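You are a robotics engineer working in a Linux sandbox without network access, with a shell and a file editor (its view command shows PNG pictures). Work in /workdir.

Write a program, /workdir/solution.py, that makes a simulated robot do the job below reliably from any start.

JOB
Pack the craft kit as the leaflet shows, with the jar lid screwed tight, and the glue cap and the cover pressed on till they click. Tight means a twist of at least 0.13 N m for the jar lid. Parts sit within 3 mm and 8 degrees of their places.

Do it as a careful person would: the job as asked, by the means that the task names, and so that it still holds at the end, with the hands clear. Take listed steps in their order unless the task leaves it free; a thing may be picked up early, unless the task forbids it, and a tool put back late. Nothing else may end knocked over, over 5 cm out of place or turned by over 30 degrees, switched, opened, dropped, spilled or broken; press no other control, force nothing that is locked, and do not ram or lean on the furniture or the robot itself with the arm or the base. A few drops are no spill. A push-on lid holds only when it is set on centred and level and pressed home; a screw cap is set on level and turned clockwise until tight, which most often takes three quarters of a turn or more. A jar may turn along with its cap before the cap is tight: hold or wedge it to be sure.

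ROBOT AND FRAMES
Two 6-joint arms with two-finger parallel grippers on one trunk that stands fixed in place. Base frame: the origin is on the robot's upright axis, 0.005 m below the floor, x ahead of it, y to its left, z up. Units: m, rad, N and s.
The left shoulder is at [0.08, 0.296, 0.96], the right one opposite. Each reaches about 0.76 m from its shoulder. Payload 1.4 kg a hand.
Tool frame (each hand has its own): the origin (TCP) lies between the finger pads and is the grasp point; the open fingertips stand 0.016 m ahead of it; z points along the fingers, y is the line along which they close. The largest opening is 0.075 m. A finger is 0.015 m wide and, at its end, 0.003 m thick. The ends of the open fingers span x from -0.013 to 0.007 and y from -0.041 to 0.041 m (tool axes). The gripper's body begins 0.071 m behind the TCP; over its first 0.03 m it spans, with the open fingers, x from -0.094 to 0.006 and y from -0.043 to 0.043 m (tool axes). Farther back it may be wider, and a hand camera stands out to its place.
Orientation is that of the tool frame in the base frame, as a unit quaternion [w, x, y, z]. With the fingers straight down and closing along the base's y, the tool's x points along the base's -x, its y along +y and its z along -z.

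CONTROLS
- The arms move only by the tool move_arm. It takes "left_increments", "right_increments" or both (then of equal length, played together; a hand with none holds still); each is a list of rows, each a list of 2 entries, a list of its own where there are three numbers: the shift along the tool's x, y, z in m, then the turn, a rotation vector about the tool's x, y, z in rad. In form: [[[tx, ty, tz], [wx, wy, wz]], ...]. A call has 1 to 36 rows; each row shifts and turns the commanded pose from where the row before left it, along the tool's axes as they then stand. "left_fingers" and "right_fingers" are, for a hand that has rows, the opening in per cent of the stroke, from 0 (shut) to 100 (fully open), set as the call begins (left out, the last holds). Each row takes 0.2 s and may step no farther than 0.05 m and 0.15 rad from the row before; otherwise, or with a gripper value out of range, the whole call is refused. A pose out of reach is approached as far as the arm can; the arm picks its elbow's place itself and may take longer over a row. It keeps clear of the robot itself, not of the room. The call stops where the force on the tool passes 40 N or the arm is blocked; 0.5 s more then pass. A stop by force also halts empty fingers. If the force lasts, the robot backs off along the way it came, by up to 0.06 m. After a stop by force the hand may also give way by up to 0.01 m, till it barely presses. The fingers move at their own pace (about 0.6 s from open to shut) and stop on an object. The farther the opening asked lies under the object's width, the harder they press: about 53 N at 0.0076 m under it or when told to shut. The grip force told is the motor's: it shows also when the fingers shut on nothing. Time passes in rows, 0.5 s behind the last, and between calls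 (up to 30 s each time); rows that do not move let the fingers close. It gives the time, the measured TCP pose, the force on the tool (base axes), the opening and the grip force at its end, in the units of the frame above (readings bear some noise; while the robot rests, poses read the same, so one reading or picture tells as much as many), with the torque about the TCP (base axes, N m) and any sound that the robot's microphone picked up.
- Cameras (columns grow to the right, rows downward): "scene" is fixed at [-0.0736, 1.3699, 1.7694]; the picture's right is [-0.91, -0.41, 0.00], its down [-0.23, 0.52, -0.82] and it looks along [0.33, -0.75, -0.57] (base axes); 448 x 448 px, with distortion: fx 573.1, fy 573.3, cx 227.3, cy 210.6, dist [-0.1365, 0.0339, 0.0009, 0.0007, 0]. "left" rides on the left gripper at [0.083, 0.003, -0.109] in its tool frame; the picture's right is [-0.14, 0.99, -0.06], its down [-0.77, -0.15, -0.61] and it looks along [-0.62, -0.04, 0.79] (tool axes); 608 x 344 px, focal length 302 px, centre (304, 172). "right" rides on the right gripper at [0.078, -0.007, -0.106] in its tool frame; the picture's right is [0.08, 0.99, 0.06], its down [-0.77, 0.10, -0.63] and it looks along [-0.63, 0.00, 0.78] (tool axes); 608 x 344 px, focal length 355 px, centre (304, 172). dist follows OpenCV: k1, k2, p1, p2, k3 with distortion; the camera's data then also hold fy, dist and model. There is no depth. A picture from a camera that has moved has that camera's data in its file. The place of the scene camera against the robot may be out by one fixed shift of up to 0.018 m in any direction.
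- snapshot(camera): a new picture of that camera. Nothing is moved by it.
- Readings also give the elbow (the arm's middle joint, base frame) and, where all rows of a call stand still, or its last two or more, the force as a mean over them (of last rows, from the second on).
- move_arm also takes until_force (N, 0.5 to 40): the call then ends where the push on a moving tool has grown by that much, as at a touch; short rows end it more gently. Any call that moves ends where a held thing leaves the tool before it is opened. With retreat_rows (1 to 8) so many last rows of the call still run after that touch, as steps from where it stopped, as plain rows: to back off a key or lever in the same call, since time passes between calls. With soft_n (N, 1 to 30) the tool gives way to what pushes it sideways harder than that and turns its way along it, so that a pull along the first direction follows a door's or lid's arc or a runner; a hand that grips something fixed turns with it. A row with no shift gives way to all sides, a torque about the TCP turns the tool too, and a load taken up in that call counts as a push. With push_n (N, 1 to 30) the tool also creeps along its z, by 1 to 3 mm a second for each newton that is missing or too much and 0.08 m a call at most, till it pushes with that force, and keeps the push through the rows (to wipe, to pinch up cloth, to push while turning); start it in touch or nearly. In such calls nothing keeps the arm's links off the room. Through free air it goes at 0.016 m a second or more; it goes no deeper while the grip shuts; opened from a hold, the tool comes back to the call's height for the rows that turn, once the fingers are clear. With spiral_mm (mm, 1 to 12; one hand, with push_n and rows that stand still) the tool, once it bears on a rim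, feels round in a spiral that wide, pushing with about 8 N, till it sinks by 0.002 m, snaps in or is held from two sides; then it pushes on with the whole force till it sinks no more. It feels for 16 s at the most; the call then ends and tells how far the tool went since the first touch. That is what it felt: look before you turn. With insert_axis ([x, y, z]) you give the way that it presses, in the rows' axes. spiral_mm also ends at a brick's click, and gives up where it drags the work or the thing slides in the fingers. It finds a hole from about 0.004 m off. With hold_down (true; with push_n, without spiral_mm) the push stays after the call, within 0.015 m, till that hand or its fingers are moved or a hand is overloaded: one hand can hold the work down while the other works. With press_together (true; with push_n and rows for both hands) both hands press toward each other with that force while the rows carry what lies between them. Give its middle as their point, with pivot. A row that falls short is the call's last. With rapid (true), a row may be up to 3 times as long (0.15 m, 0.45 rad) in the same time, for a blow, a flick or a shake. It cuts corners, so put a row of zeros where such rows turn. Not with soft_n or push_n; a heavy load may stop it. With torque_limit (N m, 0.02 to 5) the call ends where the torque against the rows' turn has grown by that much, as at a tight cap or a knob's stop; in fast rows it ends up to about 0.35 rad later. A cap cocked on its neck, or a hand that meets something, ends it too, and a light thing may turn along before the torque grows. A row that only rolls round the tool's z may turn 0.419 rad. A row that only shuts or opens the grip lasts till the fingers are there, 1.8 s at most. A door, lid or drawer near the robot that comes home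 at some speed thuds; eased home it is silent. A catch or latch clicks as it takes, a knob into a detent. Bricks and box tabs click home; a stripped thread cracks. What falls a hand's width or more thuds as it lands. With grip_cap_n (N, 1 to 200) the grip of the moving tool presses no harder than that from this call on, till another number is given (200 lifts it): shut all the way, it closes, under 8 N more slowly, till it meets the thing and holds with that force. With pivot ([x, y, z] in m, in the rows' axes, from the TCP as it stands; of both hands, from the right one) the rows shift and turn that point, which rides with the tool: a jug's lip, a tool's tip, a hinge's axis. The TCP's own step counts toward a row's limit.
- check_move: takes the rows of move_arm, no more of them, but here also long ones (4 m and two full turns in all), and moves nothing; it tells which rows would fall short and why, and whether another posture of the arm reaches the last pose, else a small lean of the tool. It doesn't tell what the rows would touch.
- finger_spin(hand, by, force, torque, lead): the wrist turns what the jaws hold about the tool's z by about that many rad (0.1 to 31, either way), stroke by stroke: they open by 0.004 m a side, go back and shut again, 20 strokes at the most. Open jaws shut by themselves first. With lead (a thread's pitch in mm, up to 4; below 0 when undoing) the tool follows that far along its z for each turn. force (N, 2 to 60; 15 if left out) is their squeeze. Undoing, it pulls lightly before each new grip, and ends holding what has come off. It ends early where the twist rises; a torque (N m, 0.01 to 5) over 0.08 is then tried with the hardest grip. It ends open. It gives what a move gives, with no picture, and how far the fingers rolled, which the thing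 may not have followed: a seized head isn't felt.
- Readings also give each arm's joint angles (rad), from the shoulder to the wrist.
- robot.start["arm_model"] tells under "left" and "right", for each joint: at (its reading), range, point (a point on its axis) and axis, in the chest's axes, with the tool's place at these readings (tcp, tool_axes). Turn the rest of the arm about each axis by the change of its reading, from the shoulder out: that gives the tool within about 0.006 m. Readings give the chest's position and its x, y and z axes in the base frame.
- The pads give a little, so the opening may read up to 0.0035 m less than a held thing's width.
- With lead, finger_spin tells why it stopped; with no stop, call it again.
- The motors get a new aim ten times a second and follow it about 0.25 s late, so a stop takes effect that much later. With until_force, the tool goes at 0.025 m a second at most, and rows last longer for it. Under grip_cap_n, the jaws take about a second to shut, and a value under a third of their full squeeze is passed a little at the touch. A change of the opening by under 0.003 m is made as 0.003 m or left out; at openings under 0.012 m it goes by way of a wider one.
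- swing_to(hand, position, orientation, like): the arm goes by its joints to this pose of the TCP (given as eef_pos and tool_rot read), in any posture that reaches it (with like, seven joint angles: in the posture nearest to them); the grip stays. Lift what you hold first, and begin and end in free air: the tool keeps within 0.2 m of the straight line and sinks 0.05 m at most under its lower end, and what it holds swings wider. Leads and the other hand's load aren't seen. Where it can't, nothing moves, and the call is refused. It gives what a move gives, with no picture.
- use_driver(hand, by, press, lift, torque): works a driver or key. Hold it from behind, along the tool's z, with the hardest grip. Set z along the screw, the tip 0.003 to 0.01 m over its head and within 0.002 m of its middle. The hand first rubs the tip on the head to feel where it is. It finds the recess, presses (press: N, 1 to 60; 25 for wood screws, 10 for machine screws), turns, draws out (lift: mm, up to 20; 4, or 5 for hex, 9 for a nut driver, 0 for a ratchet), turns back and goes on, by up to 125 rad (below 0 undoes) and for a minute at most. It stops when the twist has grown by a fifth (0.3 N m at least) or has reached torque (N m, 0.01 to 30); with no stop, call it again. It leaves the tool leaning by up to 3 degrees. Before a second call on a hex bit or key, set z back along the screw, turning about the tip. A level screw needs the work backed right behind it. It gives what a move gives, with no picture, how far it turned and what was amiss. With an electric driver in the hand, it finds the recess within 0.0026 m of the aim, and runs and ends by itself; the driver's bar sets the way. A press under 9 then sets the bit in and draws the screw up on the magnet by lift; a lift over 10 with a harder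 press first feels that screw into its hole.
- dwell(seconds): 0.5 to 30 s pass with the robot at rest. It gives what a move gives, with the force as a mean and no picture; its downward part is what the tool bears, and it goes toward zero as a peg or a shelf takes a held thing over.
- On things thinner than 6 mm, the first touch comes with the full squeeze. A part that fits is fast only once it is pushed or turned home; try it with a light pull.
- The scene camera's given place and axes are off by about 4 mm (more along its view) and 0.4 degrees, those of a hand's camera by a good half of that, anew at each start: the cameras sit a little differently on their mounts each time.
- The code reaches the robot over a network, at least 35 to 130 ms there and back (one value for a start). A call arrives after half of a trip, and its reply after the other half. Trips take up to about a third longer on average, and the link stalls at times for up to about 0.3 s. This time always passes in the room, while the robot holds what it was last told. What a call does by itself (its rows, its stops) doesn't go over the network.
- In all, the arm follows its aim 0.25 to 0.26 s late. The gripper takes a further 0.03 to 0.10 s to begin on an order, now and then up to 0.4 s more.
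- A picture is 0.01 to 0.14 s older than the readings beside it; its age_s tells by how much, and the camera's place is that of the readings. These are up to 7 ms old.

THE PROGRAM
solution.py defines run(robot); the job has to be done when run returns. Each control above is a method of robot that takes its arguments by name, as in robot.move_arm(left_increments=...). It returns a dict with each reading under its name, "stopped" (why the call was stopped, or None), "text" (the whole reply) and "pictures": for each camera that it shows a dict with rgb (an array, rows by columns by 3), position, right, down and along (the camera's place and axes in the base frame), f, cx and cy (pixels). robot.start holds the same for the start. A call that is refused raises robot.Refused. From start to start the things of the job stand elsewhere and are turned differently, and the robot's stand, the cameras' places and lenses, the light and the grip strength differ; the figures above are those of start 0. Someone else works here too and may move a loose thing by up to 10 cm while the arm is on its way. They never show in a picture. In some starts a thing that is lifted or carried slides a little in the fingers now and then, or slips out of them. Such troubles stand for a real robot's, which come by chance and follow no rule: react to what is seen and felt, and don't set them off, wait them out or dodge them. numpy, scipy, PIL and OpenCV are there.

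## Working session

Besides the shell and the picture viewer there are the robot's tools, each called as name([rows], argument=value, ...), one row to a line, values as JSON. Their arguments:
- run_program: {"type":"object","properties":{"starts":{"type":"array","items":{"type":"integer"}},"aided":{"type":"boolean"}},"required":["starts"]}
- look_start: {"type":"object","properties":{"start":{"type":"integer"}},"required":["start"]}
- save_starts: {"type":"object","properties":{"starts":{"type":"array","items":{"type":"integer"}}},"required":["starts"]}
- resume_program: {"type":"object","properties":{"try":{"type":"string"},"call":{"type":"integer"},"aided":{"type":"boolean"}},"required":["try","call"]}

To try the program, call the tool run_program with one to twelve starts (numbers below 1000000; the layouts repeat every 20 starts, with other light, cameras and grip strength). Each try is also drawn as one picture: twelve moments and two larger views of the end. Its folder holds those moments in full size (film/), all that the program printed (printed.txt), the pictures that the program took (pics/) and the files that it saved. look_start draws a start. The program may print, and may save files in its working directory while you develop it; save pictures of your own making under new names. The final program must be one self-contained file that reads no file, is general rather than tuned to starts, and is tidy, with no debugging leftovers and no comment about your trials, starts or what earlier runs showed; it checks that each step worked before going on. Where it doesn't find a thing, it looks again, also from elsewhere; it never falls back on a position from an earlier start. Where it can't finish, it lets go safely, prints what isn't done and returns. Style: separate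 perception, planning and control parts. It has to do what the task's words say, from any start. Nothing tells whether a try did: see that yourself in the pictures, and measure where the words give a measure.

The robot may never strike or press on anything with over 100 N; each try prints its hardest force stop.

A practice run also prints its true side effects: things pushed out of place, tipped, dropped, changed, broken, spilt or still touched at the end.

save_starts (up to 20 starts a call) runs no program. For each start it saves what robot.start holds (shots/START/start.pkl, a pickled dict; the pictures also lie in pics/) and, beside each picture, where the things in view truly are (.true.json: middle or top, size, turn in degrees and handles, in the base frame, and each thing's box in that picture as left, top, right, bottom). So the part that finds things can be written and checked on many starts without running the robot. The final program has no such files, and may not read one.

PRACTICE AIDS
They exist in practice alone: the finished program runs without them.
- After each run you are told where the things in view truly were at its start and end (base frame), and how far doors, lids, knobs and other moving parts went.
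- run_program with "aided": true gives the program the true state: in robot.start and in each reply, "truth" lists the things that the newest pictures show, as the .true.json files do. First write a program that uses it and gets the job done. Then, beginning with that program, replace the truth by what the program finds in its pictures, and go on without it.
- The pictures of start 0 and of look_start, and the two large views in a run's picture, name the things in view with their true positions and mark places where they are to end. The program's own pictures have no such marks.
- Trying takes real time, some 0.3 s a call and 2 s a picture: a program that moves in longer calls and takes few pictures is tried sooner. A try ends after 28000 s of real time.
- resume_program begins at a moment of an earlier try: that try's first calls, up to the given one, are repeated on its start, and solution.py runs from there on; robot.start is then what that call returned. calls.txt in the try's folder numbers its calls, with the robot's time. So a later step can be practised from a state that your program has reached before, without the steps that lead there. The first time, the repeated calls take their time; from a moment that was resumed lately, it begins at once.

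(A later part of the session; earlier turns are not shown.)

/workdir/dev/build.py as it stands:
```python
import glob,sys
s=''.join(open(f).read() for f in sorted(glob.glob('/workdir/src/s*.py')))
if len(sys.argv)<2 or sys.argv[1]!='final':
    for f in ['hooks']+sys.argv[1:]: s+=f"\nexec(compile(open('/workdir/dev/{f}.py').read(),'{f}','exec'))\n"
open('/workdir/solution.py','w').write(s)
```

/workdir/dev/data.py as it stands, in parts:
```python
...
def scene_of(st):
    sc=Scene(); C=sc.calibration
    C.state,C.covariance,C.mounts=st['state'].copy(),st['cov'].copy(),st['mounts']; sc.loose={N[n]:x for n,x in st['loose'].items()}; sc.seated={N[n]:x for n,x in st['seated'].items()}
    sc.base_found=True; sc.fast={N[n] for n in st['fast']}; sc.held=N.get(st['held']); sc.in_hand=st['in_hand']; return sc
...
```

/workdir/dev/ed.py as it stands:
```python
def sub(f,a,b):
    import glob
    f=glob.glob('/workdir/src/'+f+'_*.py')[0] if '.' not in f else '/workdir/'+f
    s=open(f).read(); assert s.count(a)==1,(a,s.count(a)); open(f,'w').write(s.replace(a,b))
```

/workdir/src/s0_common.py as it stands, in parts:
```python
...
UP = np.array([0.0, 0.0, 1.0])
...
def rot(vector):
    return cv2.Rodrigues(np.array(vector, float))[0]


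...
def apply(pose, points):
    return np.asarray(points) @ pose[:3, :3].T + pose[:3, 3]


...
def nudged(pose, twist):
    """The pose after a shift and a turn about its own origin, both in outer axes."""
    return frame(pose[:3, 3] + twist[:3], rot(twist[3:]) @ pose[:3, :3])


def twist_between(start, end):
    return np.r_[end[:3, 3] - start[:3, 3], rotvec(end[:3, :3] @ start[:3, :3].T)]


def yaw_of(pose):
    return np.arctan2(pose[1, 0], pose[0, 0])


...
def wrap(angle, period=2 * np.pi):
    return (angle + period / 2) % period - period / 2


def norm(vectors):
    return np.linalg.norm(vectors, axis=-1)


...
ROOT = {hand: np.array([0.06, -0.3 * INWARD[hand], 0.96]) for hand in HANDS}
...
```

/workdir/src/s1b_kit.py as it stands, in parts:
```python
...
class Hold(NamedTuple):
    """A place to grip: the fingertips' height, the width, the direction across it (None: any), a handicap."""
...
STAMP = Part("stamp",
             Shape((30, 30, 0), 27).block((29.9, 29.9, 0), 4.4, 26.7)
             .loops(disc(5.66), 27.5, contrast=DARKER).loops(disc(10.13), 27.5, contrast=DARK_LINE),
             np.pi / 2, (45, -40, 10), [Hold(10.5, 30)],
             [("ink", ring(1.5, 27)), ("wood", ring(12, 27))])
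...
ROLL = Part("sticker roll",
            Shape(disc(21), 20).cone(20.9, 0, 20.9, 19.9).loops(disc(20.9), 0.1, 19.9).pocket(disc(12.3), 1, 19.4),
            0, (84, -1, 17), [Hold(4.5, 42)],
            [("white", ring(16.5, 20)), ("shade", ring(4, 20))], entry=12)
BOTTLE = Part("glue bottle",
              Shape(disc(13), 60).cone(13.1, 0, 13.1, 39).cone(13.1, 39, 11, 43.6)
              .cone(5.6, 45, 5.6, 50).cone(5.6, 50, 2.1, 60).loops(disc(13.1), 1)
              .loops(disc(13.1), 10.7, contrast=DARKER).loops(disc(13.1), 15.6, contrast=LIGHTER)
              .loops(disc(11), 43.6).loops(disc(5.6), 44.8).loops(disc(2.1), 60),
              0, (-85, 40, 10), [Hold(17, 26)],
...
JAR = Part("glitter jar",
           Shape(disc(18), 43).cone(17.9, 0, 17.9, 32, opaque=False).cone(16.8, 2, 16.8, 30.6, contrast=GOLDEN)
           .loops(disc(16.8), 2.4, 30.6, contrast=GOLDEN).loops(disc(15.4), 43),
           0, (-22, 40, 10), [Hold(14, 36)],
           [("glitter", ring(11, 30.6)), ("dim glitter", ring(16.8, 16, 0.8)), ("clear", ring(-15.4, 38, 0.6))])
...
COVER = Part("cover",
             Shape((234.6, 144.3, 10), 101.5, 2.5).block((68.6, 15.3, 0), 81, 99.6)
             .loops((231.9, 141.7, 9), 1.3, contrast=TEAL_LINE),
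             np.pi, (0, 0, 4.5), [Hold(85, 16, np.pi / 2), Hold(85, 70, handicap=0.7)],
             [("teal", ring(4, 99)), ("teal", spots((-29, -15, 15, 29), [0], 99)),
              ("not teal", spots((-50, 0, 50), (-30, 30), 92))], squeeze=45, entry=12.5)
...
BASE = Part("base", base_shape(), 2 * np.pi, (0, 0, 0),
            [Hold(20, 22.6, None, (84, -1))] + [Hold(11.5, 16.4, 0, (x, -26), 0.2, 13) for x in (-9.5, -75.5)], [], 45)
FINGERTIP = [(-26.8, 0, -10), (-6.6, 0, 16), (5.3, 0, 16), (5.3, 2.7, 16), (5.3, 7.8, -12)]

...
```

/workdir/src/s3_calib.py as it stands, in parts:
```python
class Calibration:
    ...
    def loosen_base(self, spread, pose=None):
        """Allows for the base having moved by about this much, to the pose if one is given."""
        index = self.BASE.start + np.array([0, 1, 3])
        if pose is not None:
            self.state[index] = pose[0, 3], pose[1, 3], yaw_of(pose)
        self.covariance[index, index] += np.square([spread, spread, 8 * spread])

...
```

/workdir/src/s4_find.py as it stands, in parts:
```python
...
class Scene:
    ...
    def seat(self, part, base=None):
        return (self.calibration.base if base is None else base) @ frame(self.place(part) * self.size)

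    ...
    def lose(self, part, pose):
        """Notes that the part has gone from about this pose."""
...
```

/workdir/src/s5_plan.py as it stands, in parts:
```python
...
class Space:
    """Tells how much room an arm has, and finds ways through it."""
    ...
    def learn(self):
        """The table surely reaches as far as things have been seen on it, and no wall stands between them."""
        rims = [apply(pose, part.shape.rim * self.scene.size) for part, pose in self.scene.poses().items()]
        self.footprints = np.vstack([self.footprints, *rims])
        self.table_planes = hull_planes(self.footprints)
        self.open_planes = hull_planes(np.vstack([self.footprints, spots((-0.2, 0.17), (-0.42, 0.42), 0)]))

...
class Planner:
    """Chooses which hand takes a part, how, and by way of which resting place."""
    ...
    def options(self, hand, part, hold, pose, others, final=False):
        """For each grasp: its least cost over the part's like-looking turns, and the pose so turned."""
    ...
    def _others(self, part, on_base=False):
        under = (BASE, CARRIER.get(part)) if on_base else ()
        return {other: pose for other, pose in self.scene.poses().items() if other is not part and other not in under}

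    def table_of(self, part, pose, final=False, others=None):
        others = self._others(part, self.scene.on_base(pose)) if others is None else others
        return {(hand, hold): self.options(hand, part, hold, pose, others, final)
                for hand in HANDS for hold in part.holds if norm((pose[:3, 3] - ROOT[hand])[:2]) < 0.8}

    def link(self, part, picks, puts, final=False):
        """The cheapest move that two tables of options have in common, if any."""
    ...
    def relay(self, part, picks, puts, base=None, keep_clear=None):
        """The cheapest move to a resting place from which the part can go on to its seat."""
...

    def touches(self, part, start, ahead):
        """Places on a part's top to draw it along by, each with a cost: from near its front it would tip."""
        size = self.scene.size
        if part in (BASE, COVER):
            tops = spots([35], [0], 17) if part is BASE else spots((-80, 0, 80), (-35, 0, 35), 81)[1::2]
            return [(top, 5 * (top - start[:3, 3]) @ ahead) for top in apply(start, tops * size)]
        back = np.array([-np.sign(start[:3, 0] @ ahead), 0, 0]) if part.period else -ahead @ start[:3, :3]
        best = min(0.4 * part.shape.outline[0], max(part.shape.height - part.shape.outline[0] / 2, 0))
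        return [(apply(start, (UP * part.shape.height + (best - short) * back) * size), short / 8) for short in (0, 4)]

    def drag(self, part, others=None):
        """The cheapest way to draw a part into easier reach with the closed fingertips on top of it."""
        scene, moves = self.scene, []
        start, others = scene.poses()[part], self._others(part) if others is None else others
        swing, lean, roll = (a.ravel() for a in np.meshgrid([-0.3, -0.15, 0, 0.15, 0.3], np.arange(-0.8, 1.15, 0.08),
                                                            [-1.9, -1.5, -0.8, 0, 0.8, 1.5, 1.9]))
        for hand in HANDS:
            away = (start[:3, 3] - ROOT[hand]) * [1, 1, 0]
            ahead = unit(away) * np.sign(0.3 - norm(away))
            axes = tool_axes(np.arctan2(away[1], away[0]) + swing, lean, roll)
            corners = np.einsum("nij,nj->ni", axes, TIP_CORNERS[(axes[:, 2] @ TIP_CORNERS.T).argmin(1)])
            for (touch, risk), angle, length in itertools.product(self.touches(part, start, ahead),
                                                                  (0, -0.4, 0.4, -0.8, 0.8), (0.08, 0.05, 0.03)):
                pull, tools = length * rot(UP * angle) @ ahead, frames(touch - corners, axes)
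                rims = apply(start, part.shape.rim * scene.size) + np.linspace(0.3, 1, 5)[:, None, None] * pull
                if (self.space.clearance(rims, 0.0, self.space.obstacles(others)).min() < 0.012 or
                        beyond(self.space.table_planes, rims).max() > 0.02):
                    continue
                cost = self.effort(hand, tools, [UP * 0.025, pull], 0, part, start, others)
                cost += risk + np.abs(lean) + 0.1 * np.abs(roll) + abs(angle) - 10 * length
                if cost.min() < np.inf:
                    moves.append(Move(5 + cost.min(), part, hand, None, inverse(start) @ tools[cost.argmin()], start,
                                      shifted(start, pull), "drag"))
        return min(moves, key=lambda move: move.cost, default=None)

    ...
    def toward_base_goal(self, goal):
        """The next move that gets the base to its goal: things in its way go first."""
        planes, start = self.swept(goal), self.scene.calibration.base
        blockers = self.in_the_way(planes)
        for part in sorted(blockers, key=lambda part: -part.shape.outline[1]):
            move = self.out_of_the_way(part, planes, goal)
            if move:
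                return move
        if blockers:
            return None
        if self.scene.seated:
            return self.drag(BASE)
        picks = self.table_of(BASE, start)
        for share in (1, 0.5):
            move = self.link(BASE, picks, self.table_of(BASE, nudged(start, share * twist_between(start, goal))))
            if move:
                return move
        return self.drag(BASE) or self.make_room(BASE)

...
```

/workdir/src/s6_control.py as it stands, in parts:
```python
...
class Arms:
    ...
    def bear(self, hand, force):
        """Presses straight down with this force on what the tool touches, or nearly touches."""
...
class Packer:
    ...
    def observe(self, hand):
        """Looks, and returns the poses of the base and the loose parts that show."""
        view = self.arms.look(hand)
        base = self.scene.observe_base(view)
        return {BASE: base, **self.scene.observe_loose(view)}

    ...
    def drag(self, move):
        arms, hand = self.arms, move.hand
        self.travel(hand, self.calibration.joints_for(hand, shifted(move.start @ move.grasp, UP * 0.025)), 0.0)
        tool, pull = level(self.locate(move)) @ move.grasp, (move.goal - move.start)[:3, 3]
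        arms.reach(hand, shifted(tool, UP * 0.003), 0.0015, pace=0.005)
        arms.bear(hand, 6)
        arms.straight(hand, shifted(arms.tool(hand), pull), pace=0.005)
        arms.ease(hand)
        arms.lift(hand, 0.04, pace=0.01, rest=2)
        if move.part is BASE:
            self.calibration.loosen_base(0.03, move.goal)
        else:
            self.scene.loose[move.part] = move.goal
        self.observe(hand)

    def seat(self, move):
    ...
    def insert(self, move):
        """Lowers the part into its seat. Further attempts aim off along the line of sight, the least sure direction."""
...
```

View /workdir/runs/023_start107/film.png

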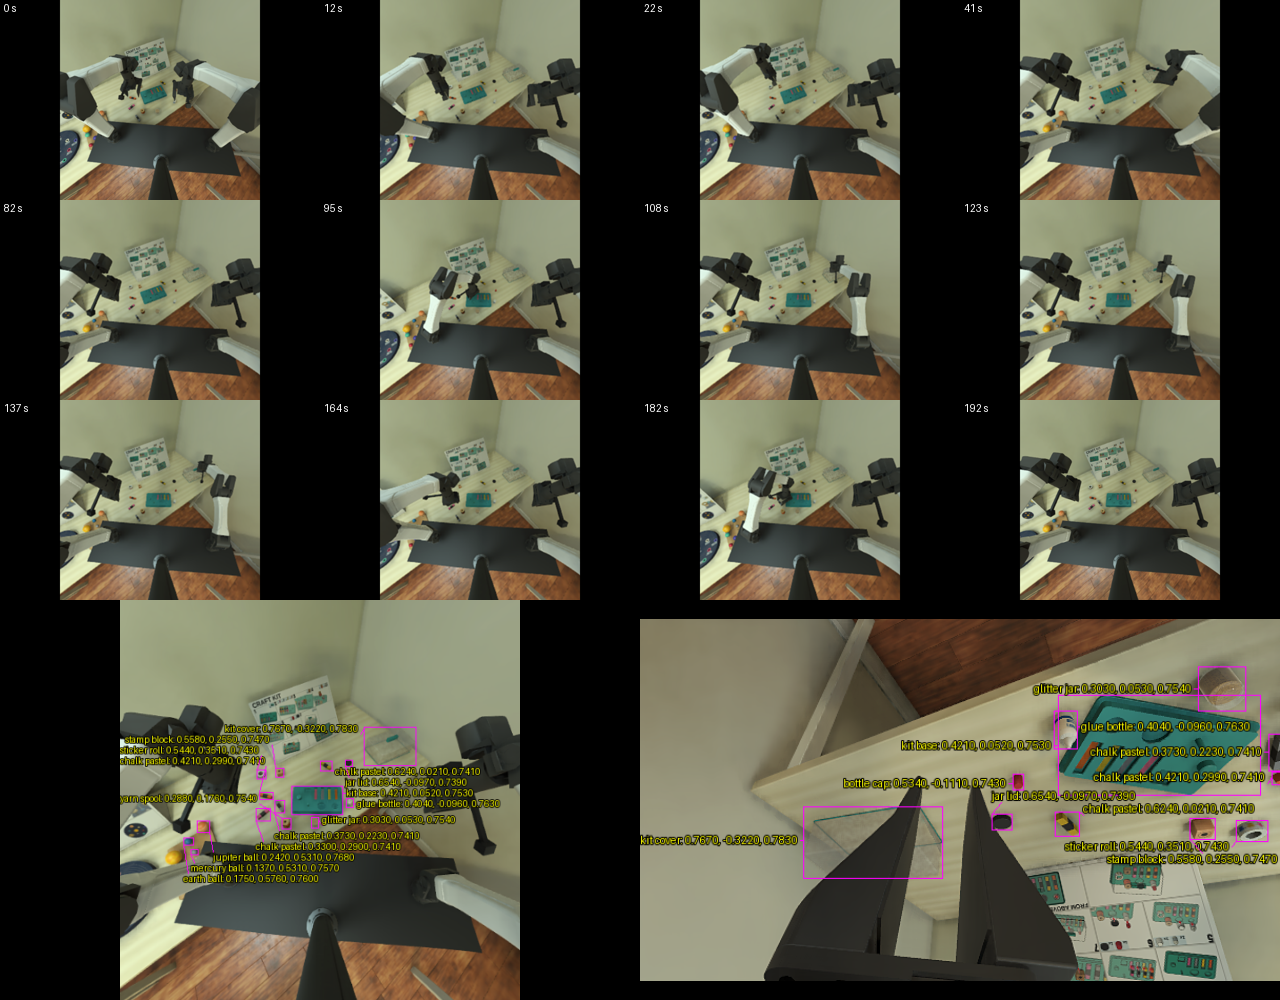

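```bash
cd /workdir/dev && cat t_plan.py && cat data.py && cat ../src/s0_common.py
```

```text
from models import *
import sys,time
L=pickle.load(open('/workdir/dev/layouts.pkl','rb'))
def setup(k,seed=0):
    D=L[k]; sc=Scene(); C=sc.calibration; b=D['kit base']; z=b['foot_top_z'][0]; rng=np.random.default_rng(seed*20+k)
    if seed: C.state[:30]+=rng.normal(size=30)*np.sqrt(np.diag(C.covariance))[:30]*np.r_[([.8]*6+[.1]*6)*2,[.5]*6]
    C.state[C.BASE]=*b['centre'][:2],z,np.radians(b['yaw']); C.state[C.SCALE]=b['size'][0]/.24; o=rng.permutation(4)
    for n,t in D.items():
        p=CHALKS[o[int(n[5])]] if n.startswith('chalk') else TN.get(n)
        if p and p is not BASE: sc.loose[p]=upright(*t['centre'][:2],z,np.radians(t.get('yaw') or 0))
    sp=Space(sc); sp.learn(); return sc,sp,Planner(sc,sp)
def sim(k,seed):
    sc,sp,pl=setup(k,seed); C=sc.calibration; t0=time.time(); out=[]; Q={h:parked(h) for h in HANDS}
    def do(m):
        a,b=m.start@m.grasp,m.goal@m.grasp; sh=0
        if m.hold:
            _,sh=sp.route(m.hand,Q[m.hand],C.joints_for(m.hand,moved(a,pl.standoff(m.part,m.hold,a))),pl.opening(m.hold))
            if m.part is not BASE:
                sc.loose.pop(m.part); up=UP*(0.075 if m.part is COVER and (m.kind=='seat') else .035)
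                sh=max(sh,sp.route(m.hand,C.joints_for(m.hand,moved(a,UP*.035)),C.joints_for(m.hand,moved(b,up)),m.hold.width*sc.size,sc.hull(m.part,inverse(m.grasp)))[1])
        for h in HANDS: Q[h]=parked(h)
        Q[m.hand]=C.joints_for(m.hand,moved(b,UP*.04))
        out.append(f"{''.join(w[:2] for w in m.part.name.split())}{'!' if (m.kind=='seat') else '>' if m.hold else '~'}{m.hand[0]}{np.arccos(min(1,-m.grasp[2,2]))*57:.0f}{'e' if m.hold and m.hold.width>60 else ''}"+(f":{m.cost:.0f}" if m.cost>2.5 else '')+(f"[{sh*1000:.0f}]" if sh>.004 else ''))
        if m.part is BASE: C.loosen_base(0,m.goal)
        elif (m.kind=='seat'): sc.seated[m.part]=sc.place(m.part); sc.fast.add(m.part)
        else: sc.loose[m.part]=m.goal
    for p in PARTS:
        for i in range(14 if p is PARTS[0] else 6):
            m=pl.next_move(p)
            if m: do(m)
            if not m or m.kind=='seat': break
        if p not in sc.seated: out.append('FAIL '+p.name)
        if p is LID and not pl.stroke(): out.append('NOSTROKE')
    out=[o for o in out if '!' not in o or ':' in o or '[' in o or o[:2]=='co']
    print(k,f'{time.time()-t0:.0f}s',len(out)-1,' '.join(out),flush=True)
if __name__=='__main__':
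    for k in eval(sys.argv[1]): sim(k%20,k//20)
# views of aided runs with the true poses of the parts (through the base fit)
from models import *
TN={STAMP:'stamp block',SPOOL:'yarn spool',ROLL:'sticker roll',BOTTLE:'glue bottle',JAR:'glitter jar',CAP:'bottle cap',LID:'jar lid',COVER:'kit cover',BASE:'kit base'}
N={p.name:p for p in PARTS+[BASE]}
def fits(d):
    F=[]; f=open(d+'/fits.pkl','rb')
    try:
        while 1: F.append(pickle.load(f))
    except EOFError: return F
def scene_of(st):
    sc=Scene(); C=sc.calibration
    C.state,C.covariance,C.mounts=st['state'].copy(),st['cov'].copy(),st['mounts']; sc.loose={N[n]:x for n,x in st['loose'].items()}; sc.seated={N[n]:x for n,x in st['seated'].items()}
    sc.base_found=True; sc.fast={N[n] for n in st['fast']}; sc.held=N.get(st['held']); sc.in_hand=st['in_hand']; return sc
def raw(d,i): return pickle.load(open(f'{d}/v{i:03d}.pkl','rb'))
def get(d,i):
    s=raw(d,i); s['pic']['rgb']=cv2.imdecode(s['pic']['rgb'],1); v=View(s['pic'],s['st'],s['cam']); v.rgb=s['pic']['rgb']; v.id=i; v.truth=s['truth']
    sc=scene_of(s['state']); sc.calibration.place(v); return v,sc
def true_in_base(v,part,near):
    b=[t for t in v.truth if t['name']=='kit base']; ts=[t for t in v.truth if t['name']==TN.get(part,'chalk pastel')]
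    if not b or not ts: return None,None
    b=b[0]; B=upright(*b['centre'][:2],(b['foot_top_z'][0]+b['centre'][2]-b['size'][2]/2)/2,np.radians(b['yaw']))
    P=[(inverse(B)@upright(*t['centre'][:2],(t['centre'][2]+sum(t['foot_top_z']))/3-t['size'][2]/2,np.radians(t['yaw'])),t) for t in ts]
    return min(P,key=lambda p:norm((p[0]-near)[:3,3]))
def rundirs(*pats): return [d for p in pats for d in sorted(glob.glob(f'/workdir/runs/{p}*'))]
"""Packs the craft kit: parts into the base, cap and lid on, cover on."""
import functools
import itertools
from typing import NamedTuple

import cv2
import numpy as np
from scipy.spatial import ConvexHull

# ======================================================================================
# Geometry
# ======================================================================================

MM = 0.001
UP = np.array([0.0, 0.0, 1.0])
HANDS = ("left", "right")
FULL_OPENING = 0.075
TIP = 0.016


def rot(vector):
    return cv2.Rodrigues(np.array(vector, float))[0]


def rotvec(matrix):
    sine = np.array([matrix[2, 1] - matrix[1, 2], matrix[0, 2] - matrix[2, 0], matrix[1, 0] - matrix[0, 1]]) / 2
    return unit(sine) * np.arctan2(norm(sine), (np.trace(matrix[:3, :3]) - 1) / 2)


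def frame(origin=(0, 0, 0), axes=np.eye(3)):
    pose = np.eye(4)
    pose[:3, :3], pose[:3, 3] = axes, origin
    return pose


def upright(x, y, z, yaw=0.0):
    return frame((x, y, z), rot(UP * yaw))


def inverse(pose):
    return frame(-pose[:3, 3] @ pose[:3, :3], pose[:3, :3].T)


def apply(pose, points):
    return np.asarray(points) @ pose[:3, :3].T + pose[:3, 3]


def shifted(pose, shift):
    return frame(pose[:3, 3] + shift, pose[:3, :3])


def nudged(pose, twist):
    """The pose after a shift and a turn about its own origin, both in outer axes."""
    return frame(pose[:3, 3] + twist[:3], rot(twist[3:]) @ pose[:3, :3])


def twist_between(start, end):
    return np.r_[end[:3, 3] - start[:3, 3], rotvec(end[:3, :3] @ start[:3, :3].T)]


def yaw_of(pose):
    return np.arctan2(pose[1, 0], pose[0, 0])


def level(pose):
    return upright(*pose[:3, 3], yaw_of(pose))


def tilt_of(pose):
    return np.arccos(np.clip(pose[2, 2], -1, 1))


def wrap(angle, period=2 * np.pi):
    return (angle + period / 2) % period - period / 2


def norm(vectors):
    return np.linalg.norm(vectors, axis=-1)


def unit(vectors):
    return vectors / (norm(vectors)[..., None] + 1e-12)


def outline_distance(x, y, length, width, radius):
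    """Signed distance to a rectangle with round corners that lies about the origin."""
    a, b = np.abs(x) - length / 2 + radius, np.abs(y) - width / 2 + radius
    return np.hypot(np.maximum(a, 0), np.maximum(b, 0)) + np.minimum(np.maximum(a, b), 0) - radius


def tool_reading(readings, hand):
    w, *vector = readings[hand + "_tool_rot"]
    vector = np.array(vector)
    return frame(readings[hand + "_eef_pos"], rot(unit(vector) * 2 * np.arctan2(norm(vector), w)))


# ======================================================================================
# Arm kinematics. Joints: yaw, shoulder, elbow, wrist pitch, wrist side, roll.
# ======================================================================================

INWARD = {"left": -1, "right": 1}
ROOT = {hand: np.array([0.06, -0.3 * INWARD[hand], 0.96]) for hand in HANDS}
SHOULDER, UPPER_ARM, FOREARM, WRIST, HAND, TCP_OFFSET, ELBOW_ZERO = 0.02, 0.264, 0.2522, 0.0739, 0.1664, 0.044, 0.24
JOINT_LIMITS = np.array([[-1.6, -1.2, 0.12, -1.52, -1.45, -2.03], [1.6, 2.0, 2.7, 1.52, 1.45, 2.03]])
JOINT_STIFFNESS = np.array([250, 380, 300, 25, 20, 9])


def turns(axis, angles):
    """Rotation matrices about the x, y or z axis (0, 1, 2) for an array of angles."""
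    i, j = (axis + 1) % 3, (axis + 2) % 3
    result = np.zeros(np.shape(angles) + (3, 3))
    result[..., axis, axis] = 1
    result[..., i, i] = result[..., j, j] = np.cos(angles)
    result[..., j, i], result[..., i, j] = np.sin(angles), -np.sin(angles)
    return result


def frames(origins, axes):
    poses = np.zeros(axes.shape[:-2] + (4, 4))
    poses[..., :3, :3], poses[..., :3, 3], poses[..., 3, 3] = axes, origins, 1
    return poses


def forward(hand, joints):
    """Tool poses, and the places of shoulder, elbow and both wrist joints, for an array of postures."""
    yaw, shoulder, elbow, pitch, side, roll = np.moveaxis(joints, -1, 0)
    heading, pitch = turns(2, yaw), shoulder + elbow + ELBOW_ZERO + pitch
    chain = [ROOT[hand] + SHOULDER * heading[..., 0]]
    for length, angle in ((UPPER_ARM, shoulder), (FOREARM, shoulder + elbow), (WRIST, pitch)):
        chain.append(chain[-1] + length * (heading @ turns(1, angle))[..., 2])
    axes = heading @ turns(1, pitch) @ turns(0, -side) @ turns(2, roll)
    return frames(chain[-1] + axes @ [TCP_OFFSET, 0, HAND], axes), np.stack(chain, -2)


def limited(joints, least_elbow=JOINT_LIMITS[0, 2]):
    """The nearest postures within the joints' limits; an arm that is too straight draws back along its length."""
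    bend = np.maximum(least_elbow - joints[..., 2:3], 0)
    return np.clip(joints + bend * [0, -0.5, 1, -0.5, 0, 0], *JOINT_LIMITS)


def give(hand, joints):
    """How far each joint's aim has to lie beyond its reading for the tool to press straight down with 1 N."""
    heights = forward(hand, joints[..., None, :] + 1e-4 * np.eye(7, 6))[0][..., 2, 3]
    return (heights[..., 6:] - heights[..., :6]) / 1e-4 / JOINT_STIFFNESS


def backward(hand, poses):
    """Postures for an array of tool poses; out of reach the elbow comes out straight."""
    wrist = poses[..., :3, 3] - poses[..., :3, :3] @ [TCP_OFFSET, 0, HAND] - ROOT[hand]
    yaw = np.arctan2(wrist[..., 1], wrist[..., 0])
    axes = turns(2, -yaw) @ poses[..., :3, :3]
    side = np.arcsin(np.clip(axes[..., 1, 2], -1, 1))
    pitch = np.arctan2(axes[..., 0, 2], axes[..., 2, 2]) % (2 * np.pi)
    out, up = norm(wrist[..., :2]) - SHOULDER - WRIST * np.sin(pitch), wrist[..., 2] - WRIST * np.cos(pitch)
    elbow = np.arccos(np.clip((out**2 + up**2 - UPPER_ARM**2 - FOREARM**2) / (2 * UPPER_ARM * FOREARM), -1, 1))
    shoulder = np.arctan2(out, up) - np.arctan2(FOREARM * np.sin(elbow), UPPER_ARM + FOREARM * np.cos(elbow))
    rest = turns(0, side) @ turns(1, -pitch) @ axes
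    roll = np.arctan2(rest[..., 1, 0], rest[..., 0, 0])
    return np.stack([yaw, shoulder, elbow, pitch - shoulder - elbow - ELBOW_ZERO, side, roll], -1)
```

```bash
cd /workdir/dev && cat models.py | head -20; cat > st.py <<'E'
from data import *
def load(run,call):
    st=pickle.load(open(glob.glob(f'/workdir/runs/{run}*/state_{call}.pkl')[0],'rb')); sc=scene_of(st); sp=Space(sc); sp.footprints=st['foot']; sp.learn(); return sc,sp,Planner(sc,sp)
def desc(m): return m and f"{m.part.name} {m.kind} {m.hand} lean{np.arccos(min(1,-m.grasp[2,2]))*57:.0f} {m.hold and m.hold[:4]} cost{m.cost:.1f} {(m.start[:2,3]*1000).round()} {(m.goal[:2,3]*1000).round()} turn{wrap(yaw_of(m.goal)-yaw_of(m.start))*57:.0f}"
E
cat > /tmp/a.py <<'E'
import sys; sys.path.insert(0,'/workdir/dev')
from st import *
for run,call in (('023_start107',49),('023_start118',91)):
    sc,sp,pl=load(run,call); p=COVER
    print(sc.calibration.table, norm((sc.loose[p][:3,3]-ROOT['right'])[:2]))
    for holds in ([],[Hold(85,16,np.pi/2,(24,0),3),Hold(85,16,np.pi/2,(-24,0),3)]):
        p.holds=p.holds[:2]+holds
        picks=pl.table_of(p,sc.loose[p])
        for k,v in picks.items(): print(k[0],k[1][:4],v[0].round(1))
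        print(desc(pl.relay(p,picks,pl.table_of(p,sc.seat(p),True))))
E
python /tmp/a.py
```

```text
# parametric shapes for bundle fitting (dev only)
import glob
for f_ in sorted(glob.glob('/workdir/src/s*.py')): exec(compile(open(f_).read(),f_,'exec'))
import pickle,glob
def base_shape_g(g):
    s=Shape((240,150,12.5),41,3.0).block((240,g['H'],g['rl']),0,g['zl']).block((g['dw'],g['dh'],g['rd']),g['zl'],g['zd'])
    rim=g['zd']-g['ch']
    for i in range(4):
        at=(g['s0']+i*g['sp'],g['sy']); s.pocket((g['sw'],g['sl'],0),g['zf'],rim,at).loops((g['kw'],g['kl'],0),g['zf'],at=at)
    s.pocket((g['qw'],g['qw'],0),g['zf'],rim,(g['qx'],g['qy']))
    for k in 'jb': s.pocket(disc(g[k+'r']),g['zf'],rim,(g[k+'x'],g[k+'y']))
    for k in 'ph':
        at=(g[k+'x'],g[k+'y']); r=g[k+'r']; s.cone(r,g['zd'],r,g[k+'z'],at).loops(disc(r),g['zd'],g[k+'z'],at=at)
    return s
GB=dict(H=150,rl=12.5,zl=4.5,dw=226.4,dh=136.2,rd=6.5,zd=17,zf=10,s0=-92,sp=33,sy=-26,sw=16.6,sl=67.6,kw=12.2,kl=56.4,ch=1.2,qx=45,qy=-40,qw=31.6,jx=-22,jy=40,jr=18.8,bx=-85,by=40,br=13.8,px=40,py=41,pr=3.8,pz=40,hx=84,hy=-1,hr=11.3,hz=28.2)
def finger_shape(g,o):
    s=Shape(2,2,0,0,1,1.0)
    for sy in(-1,1):
        s.lines(*[(x,sy*(o*500+y),z) for x,y,z in[(g['ax'],0,-10),(g['bx'],0,g['tz']),(g['cx'],0,g['tz']),(g['cx'],g['dy'],g['tz']),(g['cx'],g['ey'],-12)]])
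    return s
0.73540827017431 0.7139266769064899
right (85, 16, 1.5707963267948966, (0, 0)) [inf inf inf inf inf inf inf inf inf inf inf inf inf inf inf]
right (85, 70, 0.0, (0, 0)) [inf inf inf inf inf inf inf inf inf inf inf inf inf inf inf]
None
right (85, 16, 1.5707963267948966, (0, 0)) [inf inf inf inf inf inf inf inf inf inf inf inf inf inf inf]
right (85, 70, 0.0, (0, 0)) [inf inf inf inf inf inf inf inf inf inf inf inf inf inf inf]
right (85, 16, 1.5707963267948966, (24, 0)) [inf inf inf inf inf inf inf inf inf inf inf inf inf inf inf]
right (85, 16, 1.5707963267948966, (-24, 0)) [inf inf inf inf inf inf inf inf inf inf inf inf inf inf inf]
None
0.7460330361185852 0.7002211937463115
right (85, 16, 1.5707963267948966, (0, 0)) [inf inf inf inf inf inf inf inf inf inf inf inf inf 0.3 0.6]
right (85, 70, 0.0, (0, 0)) [inf inf inf inf inf inf inf inf inf inf inf inf inf inf inf]
cover relay right lean57 (85, 16, 1.5707963267948966, (0, 0)) cost7.6 [ 744. -152.] [ 700. -100.] turn0
right (85, 16, 1.5707963267948966, (0, 0)) [inf inf inf inf inf inf inf inf inf inf inf inf inf 0.3 0.6]
right (85, 70, 0.0, (0, 0)) [inf inf inf inf inf inf inf inf inf inf inf inf inf inf inf]
right (85, 16, 1.5707963267948966, (24, 0)) [inf inf inf inf inf inf inf inf inf inf inf inf inf inf inf]
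right (85, 16, 1.5707963267948966, (-24, 0)) [inf inf inf inf inf inf inf inf inf inf inf inf 1.  1.1 1.1]
cover relay right lean57 (85, 16, 1.5707963267948966, (0, 0)) cost7.6 [ 744. -152.] [ 700. -100.] turn0
```

```bash
cd /workdir/dev && cat > /tmp/e.py <<'E'
import sys; sys.path.insert(0,'/workdir/dev')
from ed import sub
s=open('/workdir/src/s5_plan.py').read()
a=s.index('    def touches('); b=s.index('    def drag(')
sub('s5',s[a:b],'''    def touches(self, part, start, ahead):
        """Where the fingertips may bear on a part to draw it ahead, each with a cost.

        They catch best just past an edge. On the flat top they slip, and near its front they would tip the part.
        """
        size, hold, height = self.scene.size, part.holds[0], part.shape.height
        if part is BASE:
            return [(apply(start, np.r_[other.seat[:2], 16] * size), 0) for other in (STAMP, BOTTLE, JAR)]
        across = (start[:3, :3] @ rot(UP * hold.across))[:, 0]
        back = -np.sign(across @ ahead) * across if part.period else -ahead
        return [(start[:3, 3] + (UP * height + (hold.width / 2 + past) * back) * size, cost)
                for past, cost in ((7, 0), (4, 0.5), (-2, 1.4), (-10, 1.5), (-18, 1.7), (-24, 2.2))
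                if past > 0 or hold.width + past > 0.85 * height]

''')
sub('s5','''                cost += risk + np.abs(lean) + 0.1 * np.abs(roll) + abs(angle) - 10 * length''','''                cost += risk * (0.6 + 10 * length) + np.abs(lean) + 0.1 * np.abs(roll) + abs(angle) - 10 * length''')
sub('s5','''        if self.scene.seated:
            return self.drag(BASE)
        picks = self.table_of(BASE, start)
        for share in (1, 0.5):
            move = self.link(BASE, picks, self.table_of(BASE, nudged(start, share * twist_between(start, goal))))
''','''        picks = self.table_of(BASE, start, others={p: at for p, at in self._others(BASE).items()
                                                   if p is not ROLL or p in self.scene.loose})
        for share in (1, 0.5):
            puts = self.table_of(BASE, nudged(start, share * twist_between(start, goal)), others=self.scene.loose)
            move = self.link(BASE, picks, puts)
''')
sub('s5','''        return {(hand, hold): self.options(hand, part, hold, pose, others, final)
                for hand in HANDS for hold in part.holds if''','''        holds = [BY_THE_ROLL] if part is BASE and ROLL in self.scene.seated else part.holds
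        return {(hand, hold): self.options(hand, part, hold, pose, others, final)
                for hand in HANDS for hold in holds if''')
sub('s1b','''FINGERTIP =''','''BY_THE_ROLL = Hold(21.5, 42, None, (84, -1))  # for the base, once the roll covers its hub
FINGERTIP =''')
sub('s6','''        arms.bear(hand, 6)
''','''        arms.bear(hand, 5)
''')
sub('s6','''        if move.part is BASE:
            self.calibration.loosen_base(0.03, move.goal)
        else:
            self.scene.loose[move.part] = move.goal
        self.observe(hand)
''','''        self.scene.lose(move.part, move.goal)
''')
sub('s1b','''[Hold(85, 16, np.pi / 2), Hold(85, 70, handicap=0.7)],''','''
             [Hold(85, 16, np.pi / 2), Hold(85, 70, handicap=0.7), Hold(85, 16, np.pi / 2, (-16, 0), 4)],''')
sub('s1b','''(0, 0, 4.5), \n''','''(0, 0, 4.5),\n''')
E
python /tmp/e.py && (python t_plan.py "[0,20,40,60,3,23,43]" & python t_plan.py "[7,27,47,67,18,38,58,14,34]"; wait)
```

```text
7 7s 5 ba>l0 yech>l17 grch>l34e jali>r34 co>r66e:5 co!r27e
7 7s 5 ba>l0 yech>l17 grch>l34e jali>r34 co>r66e:5 co!r27
0 17s 11 grch>l7 stro>l14 glja>l0 ba>r34 glbo>l44 glca>r7 jali~r59:8 jali~r59:6 jali~r50:6 co>l66:3 jali>r40 co!l7
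7 8s 5 ba>l0 orch>l34e pich>l17 jali>r34 co>r66e:5 co!r27e
7 7s 5 ba>l0 yech>l17 pich>r40 jali>r34 co>r66e:5 co!r27
0 19s 13 orch>l0 stro>l7 glja>l0 ba>r27 glbo>l44 glca>r7 jali~r59:8 jali~r59:6 jali~r41:6 jali~r36:7 co>l57 jali>r34 FAIL jar lid co!l0
18 10s 8 glja>l0 st>r0 ba>l21 orch>l49:3 yech~l55:5 yech>l40 jali>l26 co>r57:3 co!r21
18 10s 8 glja>l0 st>r0 ba>l21 orch~l55:5 orch>l40 grch>l49:3 jali>l26 co>r57:3 co!r21
0 13s 10 yech>l7 stro>l14 glja>l0 ba>r34 glbo>l44 glca>r7 co>r14 jali~r55:8 jali~r55:6 jali>r44 co!r21
18 10s 8 glja>l0 st>r0 ba>l21 yech~l55:5 yech>l40 grch>l49:3 jali>l26 co>r57:3 co!r21
0 15s 11 yech>l7 stro>l14 glja>l0 ba>r34 glbo>l44 glca>r7 co>r0 jali~r59:8 jali~r59:7 jali~r46:6 jali>r49 co!r21
14 12s 9 glja>l7 sp>l0 glca>l14 ba>r21 orch>l44e grch>l34e jali~l55:6 jali>l40 co>r40e:3 co!r27e
3 9s 8 yech>l0 orch>l7 stro>r27 sp>l0 ba>r7 grch~l55:6 grch>l40e glca>r0 co!r14
14 12s 9 glja>l0 sp>l0 glca>l14 ba>r21 orch>l49e grch>l34e jali~l55:6 jali>l40 co>r40e:3 co!r27e
3 8s 7 yech>r0 sp>l7 glca>r7 ba>r14 orch~l55:6 orch>l40e jali>l14 co!r14
3 8s 8 yech>l0 grch>r0 stro>l0 sp>l7 ba>r14 orch~l55:6 orch>l40e glca>r0 co!r14
```

```bash
cd /workdir/dev && python build.py && sed -i 's/else 6):/else 9):/' t_plan.py && cat > summ <<'E'
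#!/bin/bash
# summ RUN: one block per start
for d in /workdir/runs/$1_start*; do echo "== $(basename $d) moves $(grep -c ^MOVE $d/log.txt) gauges $(grep -c gauge $d/log.txt) sunk $(grep -c gaugeS $d/log.txt)"; grep -nE "SETB|CRASH|END|DOUBT|!#" $d/log.txt | grep -vE "torque grew|heard: snap" | cut -c1-${W:-230}; done
E
chmod +x summ
```

```text
(no output)
```

run_program(starts=[100,103,107,114,118,102], aided=true)

```text
start 100: the program ran to its end; ended at 969 s after 576 calls; force stops 0; side effects: none; picture: runs/024_start100/film.png
truly, at the start (base frame, m): kit base middle [0.588, 0.074, 0.764], turned -92.0 degrees; chalk pastel middle [0.464, 0.04, 0.752], turned -100.0 degrees; chalk pastel middle [0.415, -0.121, 0.752], turned 105.0 degrees; chalk pastel middle [0.414, 0.426, 0.752], turned 3.0 degrees; chalk pastel middle [0.472, 0.243, 0.752], turned -157.0 degrees; glue bottle middle [0.67, 0.228, 0.773], turned 165.0 degrees; glitter jar middle [0.417, 0.175, 0.765], turned -108.0 degrees; yarn spool middle [0.345, 0.202, 0.765], turned -150.0 degrees; sticker roll middle [0.47, -0.014, 0.754], turned 114.0 degrees; stamp block middle [0.578, 0.331, 0.758], turned -127.0 degrees; bottle cap middle [0.363, -0.214, 0.754], turned -15.0 degrees; jar lid middle [0.78, -0.135, 0.75], turned 38.0 degrees; kit cover middle [0.546, -0.215, 0.793], turned -65.0 degrees
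truly, at the end (base frame, m): kit base middle [0.383, 0.038, 0.764], turned -86.0 degrees; chalk pastel middle [0.353, 0.122, 0.762], turned -86.0 degrees; chalk pastel middle [0.355, 0.091, 0.762], turned -86.0 degrees; chalk pastel middle [0.357, 0.06, 0.762], turned 94.0 degrees; chalk pastel middle [0.36, 0.029, 0.762], turned -86.0 degrees; glue bottle middle [0.416, 0.12, 0.783], turned 120.0 degrees; glitter jar middle [0.419, 0.061, 0.775], turned -105.0 degrees; yarn spool middle [0.425, 0.002, 0.781], turned 169.0 degrees; sticker roll middle [0.389, -0.042, 0.771], turned 82.0 degrees; stamp block middle [0.349, -0.008, 0.767], turned 94.0 degrees; bottle cap middle [0.416, 0.12, 0.807], turned -96.0 degrees; jar lid middle [0.419, 0.061, 0.793], turned -34.0 degrees; kit cover middle [0.383, 0.038, 0.798], turned 94.0 degrees
the glue cap has moved
the cover isn't where it was

start 103: the program ran to its end; ended at 1453 s after 977 calls; force stops 0; side effects: none; picture: runs/024_start103/film.png
truly, at the start (base frame, m): kit base middle [0.554, -0.046, 0.751], turned -105.0 degrees; chalk pastel middle [0.544, 0.186, 0.738], turned -51.0 degrees; chalk pastel middle [0.772, 0.232, 0.738], turned 174.0 degrees; chalk pastel middle [0.36, 0.039, 0.738], turned 139.0 degrees; chalk pastel middle [0.415, -0.063, 0.738], turned 1.0 degrees; glue bottle middle [0.466, 0.218, 0.76], turned 70.0 degrees; glitter jar middle [0.389, 0.314, 0.752], turned -26.0 degrees; yarn spool middle [0.455, 0.042, 0.751], turned -99.0 degrees; sticker roll middle [0.384, 0.173, 0.741], turned -115.0 degrees; stamp block middle [0.602, 0.125, 0.744], turned -82.0 degrees; bottle cap middle [0.413, -0.215, 0.741], turned 177.0 degrees; jar lid middle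 [0.572, 0.293, 0.736], turned 102.0 degrees; kit cover middle [0.548, -0.411, 0.779], turned -13.0 degrees; venus ball middle [0.492, 0.563, 0.757], turned -109.0 degrees; neptune ball middle [0.468, 0.659, 0.759], turned -66.0 degrees; saturn ball middle [0.553, 0.554, 0.761], turned -93.0 degrees
truly, at the end (base frame, m): kit base middle [0.388, 0.001, 0.751], turned -93.0 degrees; chalk pastel middle [0.369, 0.089, 0.748], turned -93.0 degrees; chalk pastel middle [0.367, 0.057, 0.748], turned -93.0 degrees; chalk pastel middle [0.365, 0.026, 0.748], turned -93.0 degrees; chalk pastel middle [0.363, -0.005, 0.748], turned -93.0 degrees; glue bottle middle [0.462, 0.188, 0.744], turned -9.0 degrees; glitter jar middle [0.389, 0.314, 0.752], turned -26.0 degrees; yarn spool middle [0.426, -0.039, 0.767], turned -106.0 degrees; sticker roll middle [0.384, -0.079, 0.757], turned -179.0 degrees; stamp block middle [0.349, -0.04, 0.753], turned -93.0 degrees; bottle cap middle [0.413, -0.215, 0.741], turned 177.0 degrees; jar lid middle [0.572, 0.293, 0.736], turned 102.0 degrees; kit cover middle [0.548, -0.411, 0.779], turned -13.0 degrees
the orange chalk doesn't go in
the yellow chalk doesn't go in
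the grey chalk doesn't go in
the pink chalk doesn't go in
lost sight of the stamp or its seat
the glue bottle doesn't show
the glue bottle doesn't show
the glue bottle doesn't show

start 107: the program ran to its end; ended at 1028 s after 690 calls; force stops 0; side effects: none; picture: runs/024_start107/film.png
truly, at the start (base frame, m): kit base middle [0.481, 0.108, 0.753], turned 118.0 degrees; chalk pastel middle [0.421, 0.299, 0.741], turned 169.0 degrees; chalk pastel middle [0.624, 0.021, 0.741], turned -36.0 degrees; chalk pastel middle [0.233, 0.213, 0.741], turned -49.0 degrees; chalk pastel middle [0.33, 0.29, 0.741], turned 49.0 degrees; glue bottle middle [0.404, -0.096, 0.763], turned -102.0 degrees; glitter jar middle [0.303, 0.053, 0.754], turned -116.0 degrees; yarn spool middle [0.291, 0.179, 0.754], turned -110.0 degrees; sticker roll middle [0.544, 0.351, 0.743], turned -66.0 degrees; stamp block middle [0.558, 0.255, 0.747], turned -150.0 degrees; bottle cap middle [0.534, -0.111, 0.743], turned -7.0 degrees; jar lid middle [0.654, -0.097, 0.739], turned -171.0 degrees; kit cover middle [0.767, -0.322, 0.783], turned 121.0 degrees; jupiter ball middle [0.242, 0.531, 0.768], turned -21.0 degrees; neptune ball middle [0.049, 0.506, 0.761], turned -46.0 degrees
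truly, at the end (base frame, m): kit base middle [0.422, 0.05, 0.753], turned 91.0 degrees; chalk pastel middle [0.449, -0.039, 0.75], turned 91.0 degrees; chalk pastel middle [0.448, -0.007, 0.751], turned -89.0 degrees; chalk pastel middle [0.447, 0.026, 0.751], turned -89.0 degrees; chalk pastel middle [0.447, 0.057, 0.751], turned 91.0 degrees; glue bottle middle [0.385, -0.033, 0.772], turned -130.0 degrees; glitter jar middle [0.383, 0.028, 0.764], turned -114.0 degrees; yarn spool middle [0.382, 0.087, 0.771], turned -118.0 degrees; sticker roll middle [0.422, 0.131, 0.76], turned -108.0 degrees; stamp block middle [0.46, 0.094, 0.756], turned -179.0 degrees; bottle cap middle [0.385, -0.033, 0.797], turned 8.0 degrees; jar lid middle [0.383, 0.028, 0.783], turned 60.0 degrees; kit cover middle [0.422, 0.05, 0.788], turned 91.0 degrees; jupiter ball middle [0.242, 0.531, 0.768], turned -21.0 degrees; mercury ball middle [0.137, 0.531, 0.757], turned -20.0 degrees; earth ball middle [0.175, 0.576, 0.76], turned -51.0 degrees
the yellow chalk doesn't go in
the pink chalk doesn't go in
the cover isn't where it was
the cover isn't where it was

start 114: the program ran to its end; ended at 1110 s after 694 calls; force stops 0; side effects: none; picture: runs/024_start114/film.png
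truly, at the start (base frame, m): kit base middle [0.523, 0.056, 0.764], turned -79.0 degrees; chalk pastel middle [0.697, 0.106, 0.751], turned 3.0 degrees; chalk pastel middle [0.486, -0.156, 0.751], turned -30.0 degrees; chalk pastel middle [0.671, 0.267, 0.751], turned 14.0 degrees; chalk pastel middle [0.443, 0.333, 0.751], turned -59.0 degrees; glue bottle middle [0.365, 0.337, 0.773], turned -33.0 degrees; glitter jar middle [0.482, 0.202, 0.765], turned -79.0 degrees; yarn spool middle [0.385, 0.199, 0.764], turned -137.0 degrees; sticker roll middle [0.546, 0.275, 0.753], turned -34.0 degrees; stamp block middle [0.503, -0.348, 0.757], turned -153.0 degrees; bottle cap middle [0.373, 0.103, 0.753], turned -172.0 degrees; jar lid middle [0.713, 0.019, 0.749], turned -48.0 degrees; kit cover middle [0.684, -0.294, 0.793], turned -69.0 degrees; venus ball middle [0.411, 0.642, 0.769], turned -51.0 degrees; neptune ball middle [0.387, 0.725, 0.771], turned -44.0 degrees; saturn ball middle [0.501, 0.655, 0.773], turned -66.0 degrees
truly, at the end (base frame, m): kit base middle [0.407, 0.059, 0.764], turned -80.0 degrees; chalk pastel middle [0.365, 0.143, 0.761], turned -80.0 degrees; chalk pastel middle [0.371, 0.111, 0.761], turned -80.0 degrees; chalk pastel middle [0.378, 0.079, 0.761], turned -80.0 degrees; chalk pastel middle [0.384, 0.047, 0.761], turned -80.0 degrees; glue bottle middle [0.43, 0.148, 0.783], turned -28.0 degrees; glitter jar middle [0.441, 0.087, 0.774], turned 168.0 degrees; yarn spool middle [0.454, 0.027, 0.781], turned -165.0 degrees; sticker roll middle [0.422, -0.022, 0.77], turned -78.0 degrees; stamp block middle [0.377, 0.009, 0.767], turned -80.0 degrees; bottle cap middle [0.43, 0.148, 0.808], turned -162.0 degrees; jar lid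 middle [0.441, 0.087, 0.793], turned -179.0 degrees; kit cover middle [0.44, -0.18, 0.802], turned -40.0 degrees
stopped in row 10 (right hand): the held thing left the tool; the commanded pose is now the measured one
the cover doesn't show
the cover doesn't show

start 118: the program ran to its end; ended at 1205 s after 669 calls; force stops 0; side effects: none; picture: runs/024_start118/film.png
truly, at the start (base frame, m): kit base middle [0.495, 0.14, 0.764], turned -37.0 degrees; chalk pastel middle [0.691, 0.133, 0.752], turned 119.0 degrees; chalk pastel middle [0.515, -0.231, 0.752], turned -118.0 degrees; chalk pastel middle [0.71, 0.017, 0.752], turned 36.0 degrees; chalk pastel middle [0.546, -0.111, 0.752], turned -164.0 degrees; glue bottle middle [0.352, 0.333, 0.774], turned -147.0 degrees; glitter jar middle [0.401, 0.057, 0.765], turned -148.0 degrees; yarn spool middle [0.456, -0.136, 0.765], turned -21.0 degrees; sticker roll middle [0.276, 0.159, 0.754], turned -147.0 degrees; stamp block middle [0.386, -0.032, 0.758], turned -8.0 degrees; jar lid middle [0.18, 0.225, 0.75], turned -131.0 degrees; kit cover middle [0.747, -0.151, 0.794], turned -171.0 degrees
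truly, at the end (base frame, m): kit base middle [0.398, 0.026, 0.764], turned -46.0 degrees; chalk pastel middle [0.317, 0.072, 0.761], turned 134.0 degrees; chalk pastel middle [0.34, 0.049, 0.761], turned -46.0 degrees; chalk pastel middle [0.362, 0.026, 0.761], turned 134.0 degrees; chalk pastel middle [0.384, 0.004, 0.761], turned -45.0 degrees; glue bottle middle [0.368, 0.112, 0.783], turned -151.0 degrees; glitter jar middle [0.411, 0.069, 0.775], turned 140.0 degrees; yarn spool middle [0.454, 0.025, 0.782], turned -5.0 degrees; sticker roll middle [0.455, -0.033, 0.771], turned -145.0 degrees; stamp block middle [0.401, -0.032, 0.767], turned -46.0 degrees; bottle cap middle [0.368, 0.112, 0.808], turned -106.0 degrees; jar lid middle [0.411, 0.069, 0.794], turned 101.0 degrees; kit cover middle [0.585, -0.154, 0.794], turned -168.0 degrees
the base isn't where it was
the cover isn't where it was
the cover has moved
the cover isn't where it was
the cover isn't where it was
the cover isn't where it was
the cover isn't where it was
the cover isn't where it was
the cover isn't where it was

start 102: the program ran to its end; ended at 877 s after 543 calls; force stops 0; side effects: none; picture: runs/024_start102/film.png
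truly, at the start (base frame, m): kit base middle [0.583, -0.236, 0.753], turned -96.0 degrees; chalk pastel middle [0.593, 0.182, 0.741], turned 132.0 degrees; chalk pastel middle [0.376, -0.089, 0.741], turned 176.0 degrees; chalk pastel middle [0.589, 0.271, 0.741], turned -14.0 degrees; chalk pastel middle [0.503, -0.015, 0.741], turned -39.0 degrees; glue bottle middle [0.431, -0.175, 0.762], turned -92.0 degrees; glitter jar middle [0.491, 0.155, 0.754], turned 180.0 degrees; yarn spool middle [0.392, -0.269, 0.754], turned 132.0 degrees; sticker roll middle [0.714, -0.361, 0.743], turned -72.0 degrees; stamp block middle [0.472, 0.047, 0.746], turned 129.0 degrees; bottle cap middle [0.68, -0.081, 0.743], turned 85.0 degrees; jar lid middle [0.415, -0.388, 0.739], turned 176.0 degrees; kit cover middle [0.477, -0.506, 0.782], turned -12.0 degrees; venus ball middle [0.533, 0.451, 0.759], turned -104.0 degrees; neptune ball middle [0.509, 0.583, 0.762], turned -127.0 degrees; saturn ball middle [0.594, 0.457, 0.763], turned -97.0 degrees
truly, at the end (base frame, m): kit base middle [0.442, -0.274, 0.753], turned -95.0 degrees; chalk pastel middle [0.426, -0.185, 0.75], turned 85.0 degrees; chalk pastel middle [0.423, -0.217, 0.75], turned 85.0 degrees; chalk pastel middle [0.42, -0.248, 0.75], turned -95.0 degrees; chalk pastel middle [0.417, -0.279, 0.75], turned -95.0 degrees; glue bottle middle [0.487, -0.198, 0.772], turned -100.0 degrees; glitter jar middle [0.482, -0.257, 0.764], turned 88.0 degrees; yarn spool middle [0.477, -0.316, 0.77], turned 120.0 degrees; sticker roll middle [0.434, -0.353, 0.759], turned -159.0 degrees; stamp block middle [0.401, -0.313, 0.756], turned 85.0 degrees; bottle cap middle [0.487, -0.198, 0.796], turned 83.0 degrees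; jar lid middle [0.482, -0.257, 0.782], turned -3.0 degrees; kit cover middle [0.442, -0.274, 0.787], turned 85.0 degrees; venus ball middle [0.533, 0.451, 0.759], turned -104.0 degrees
```

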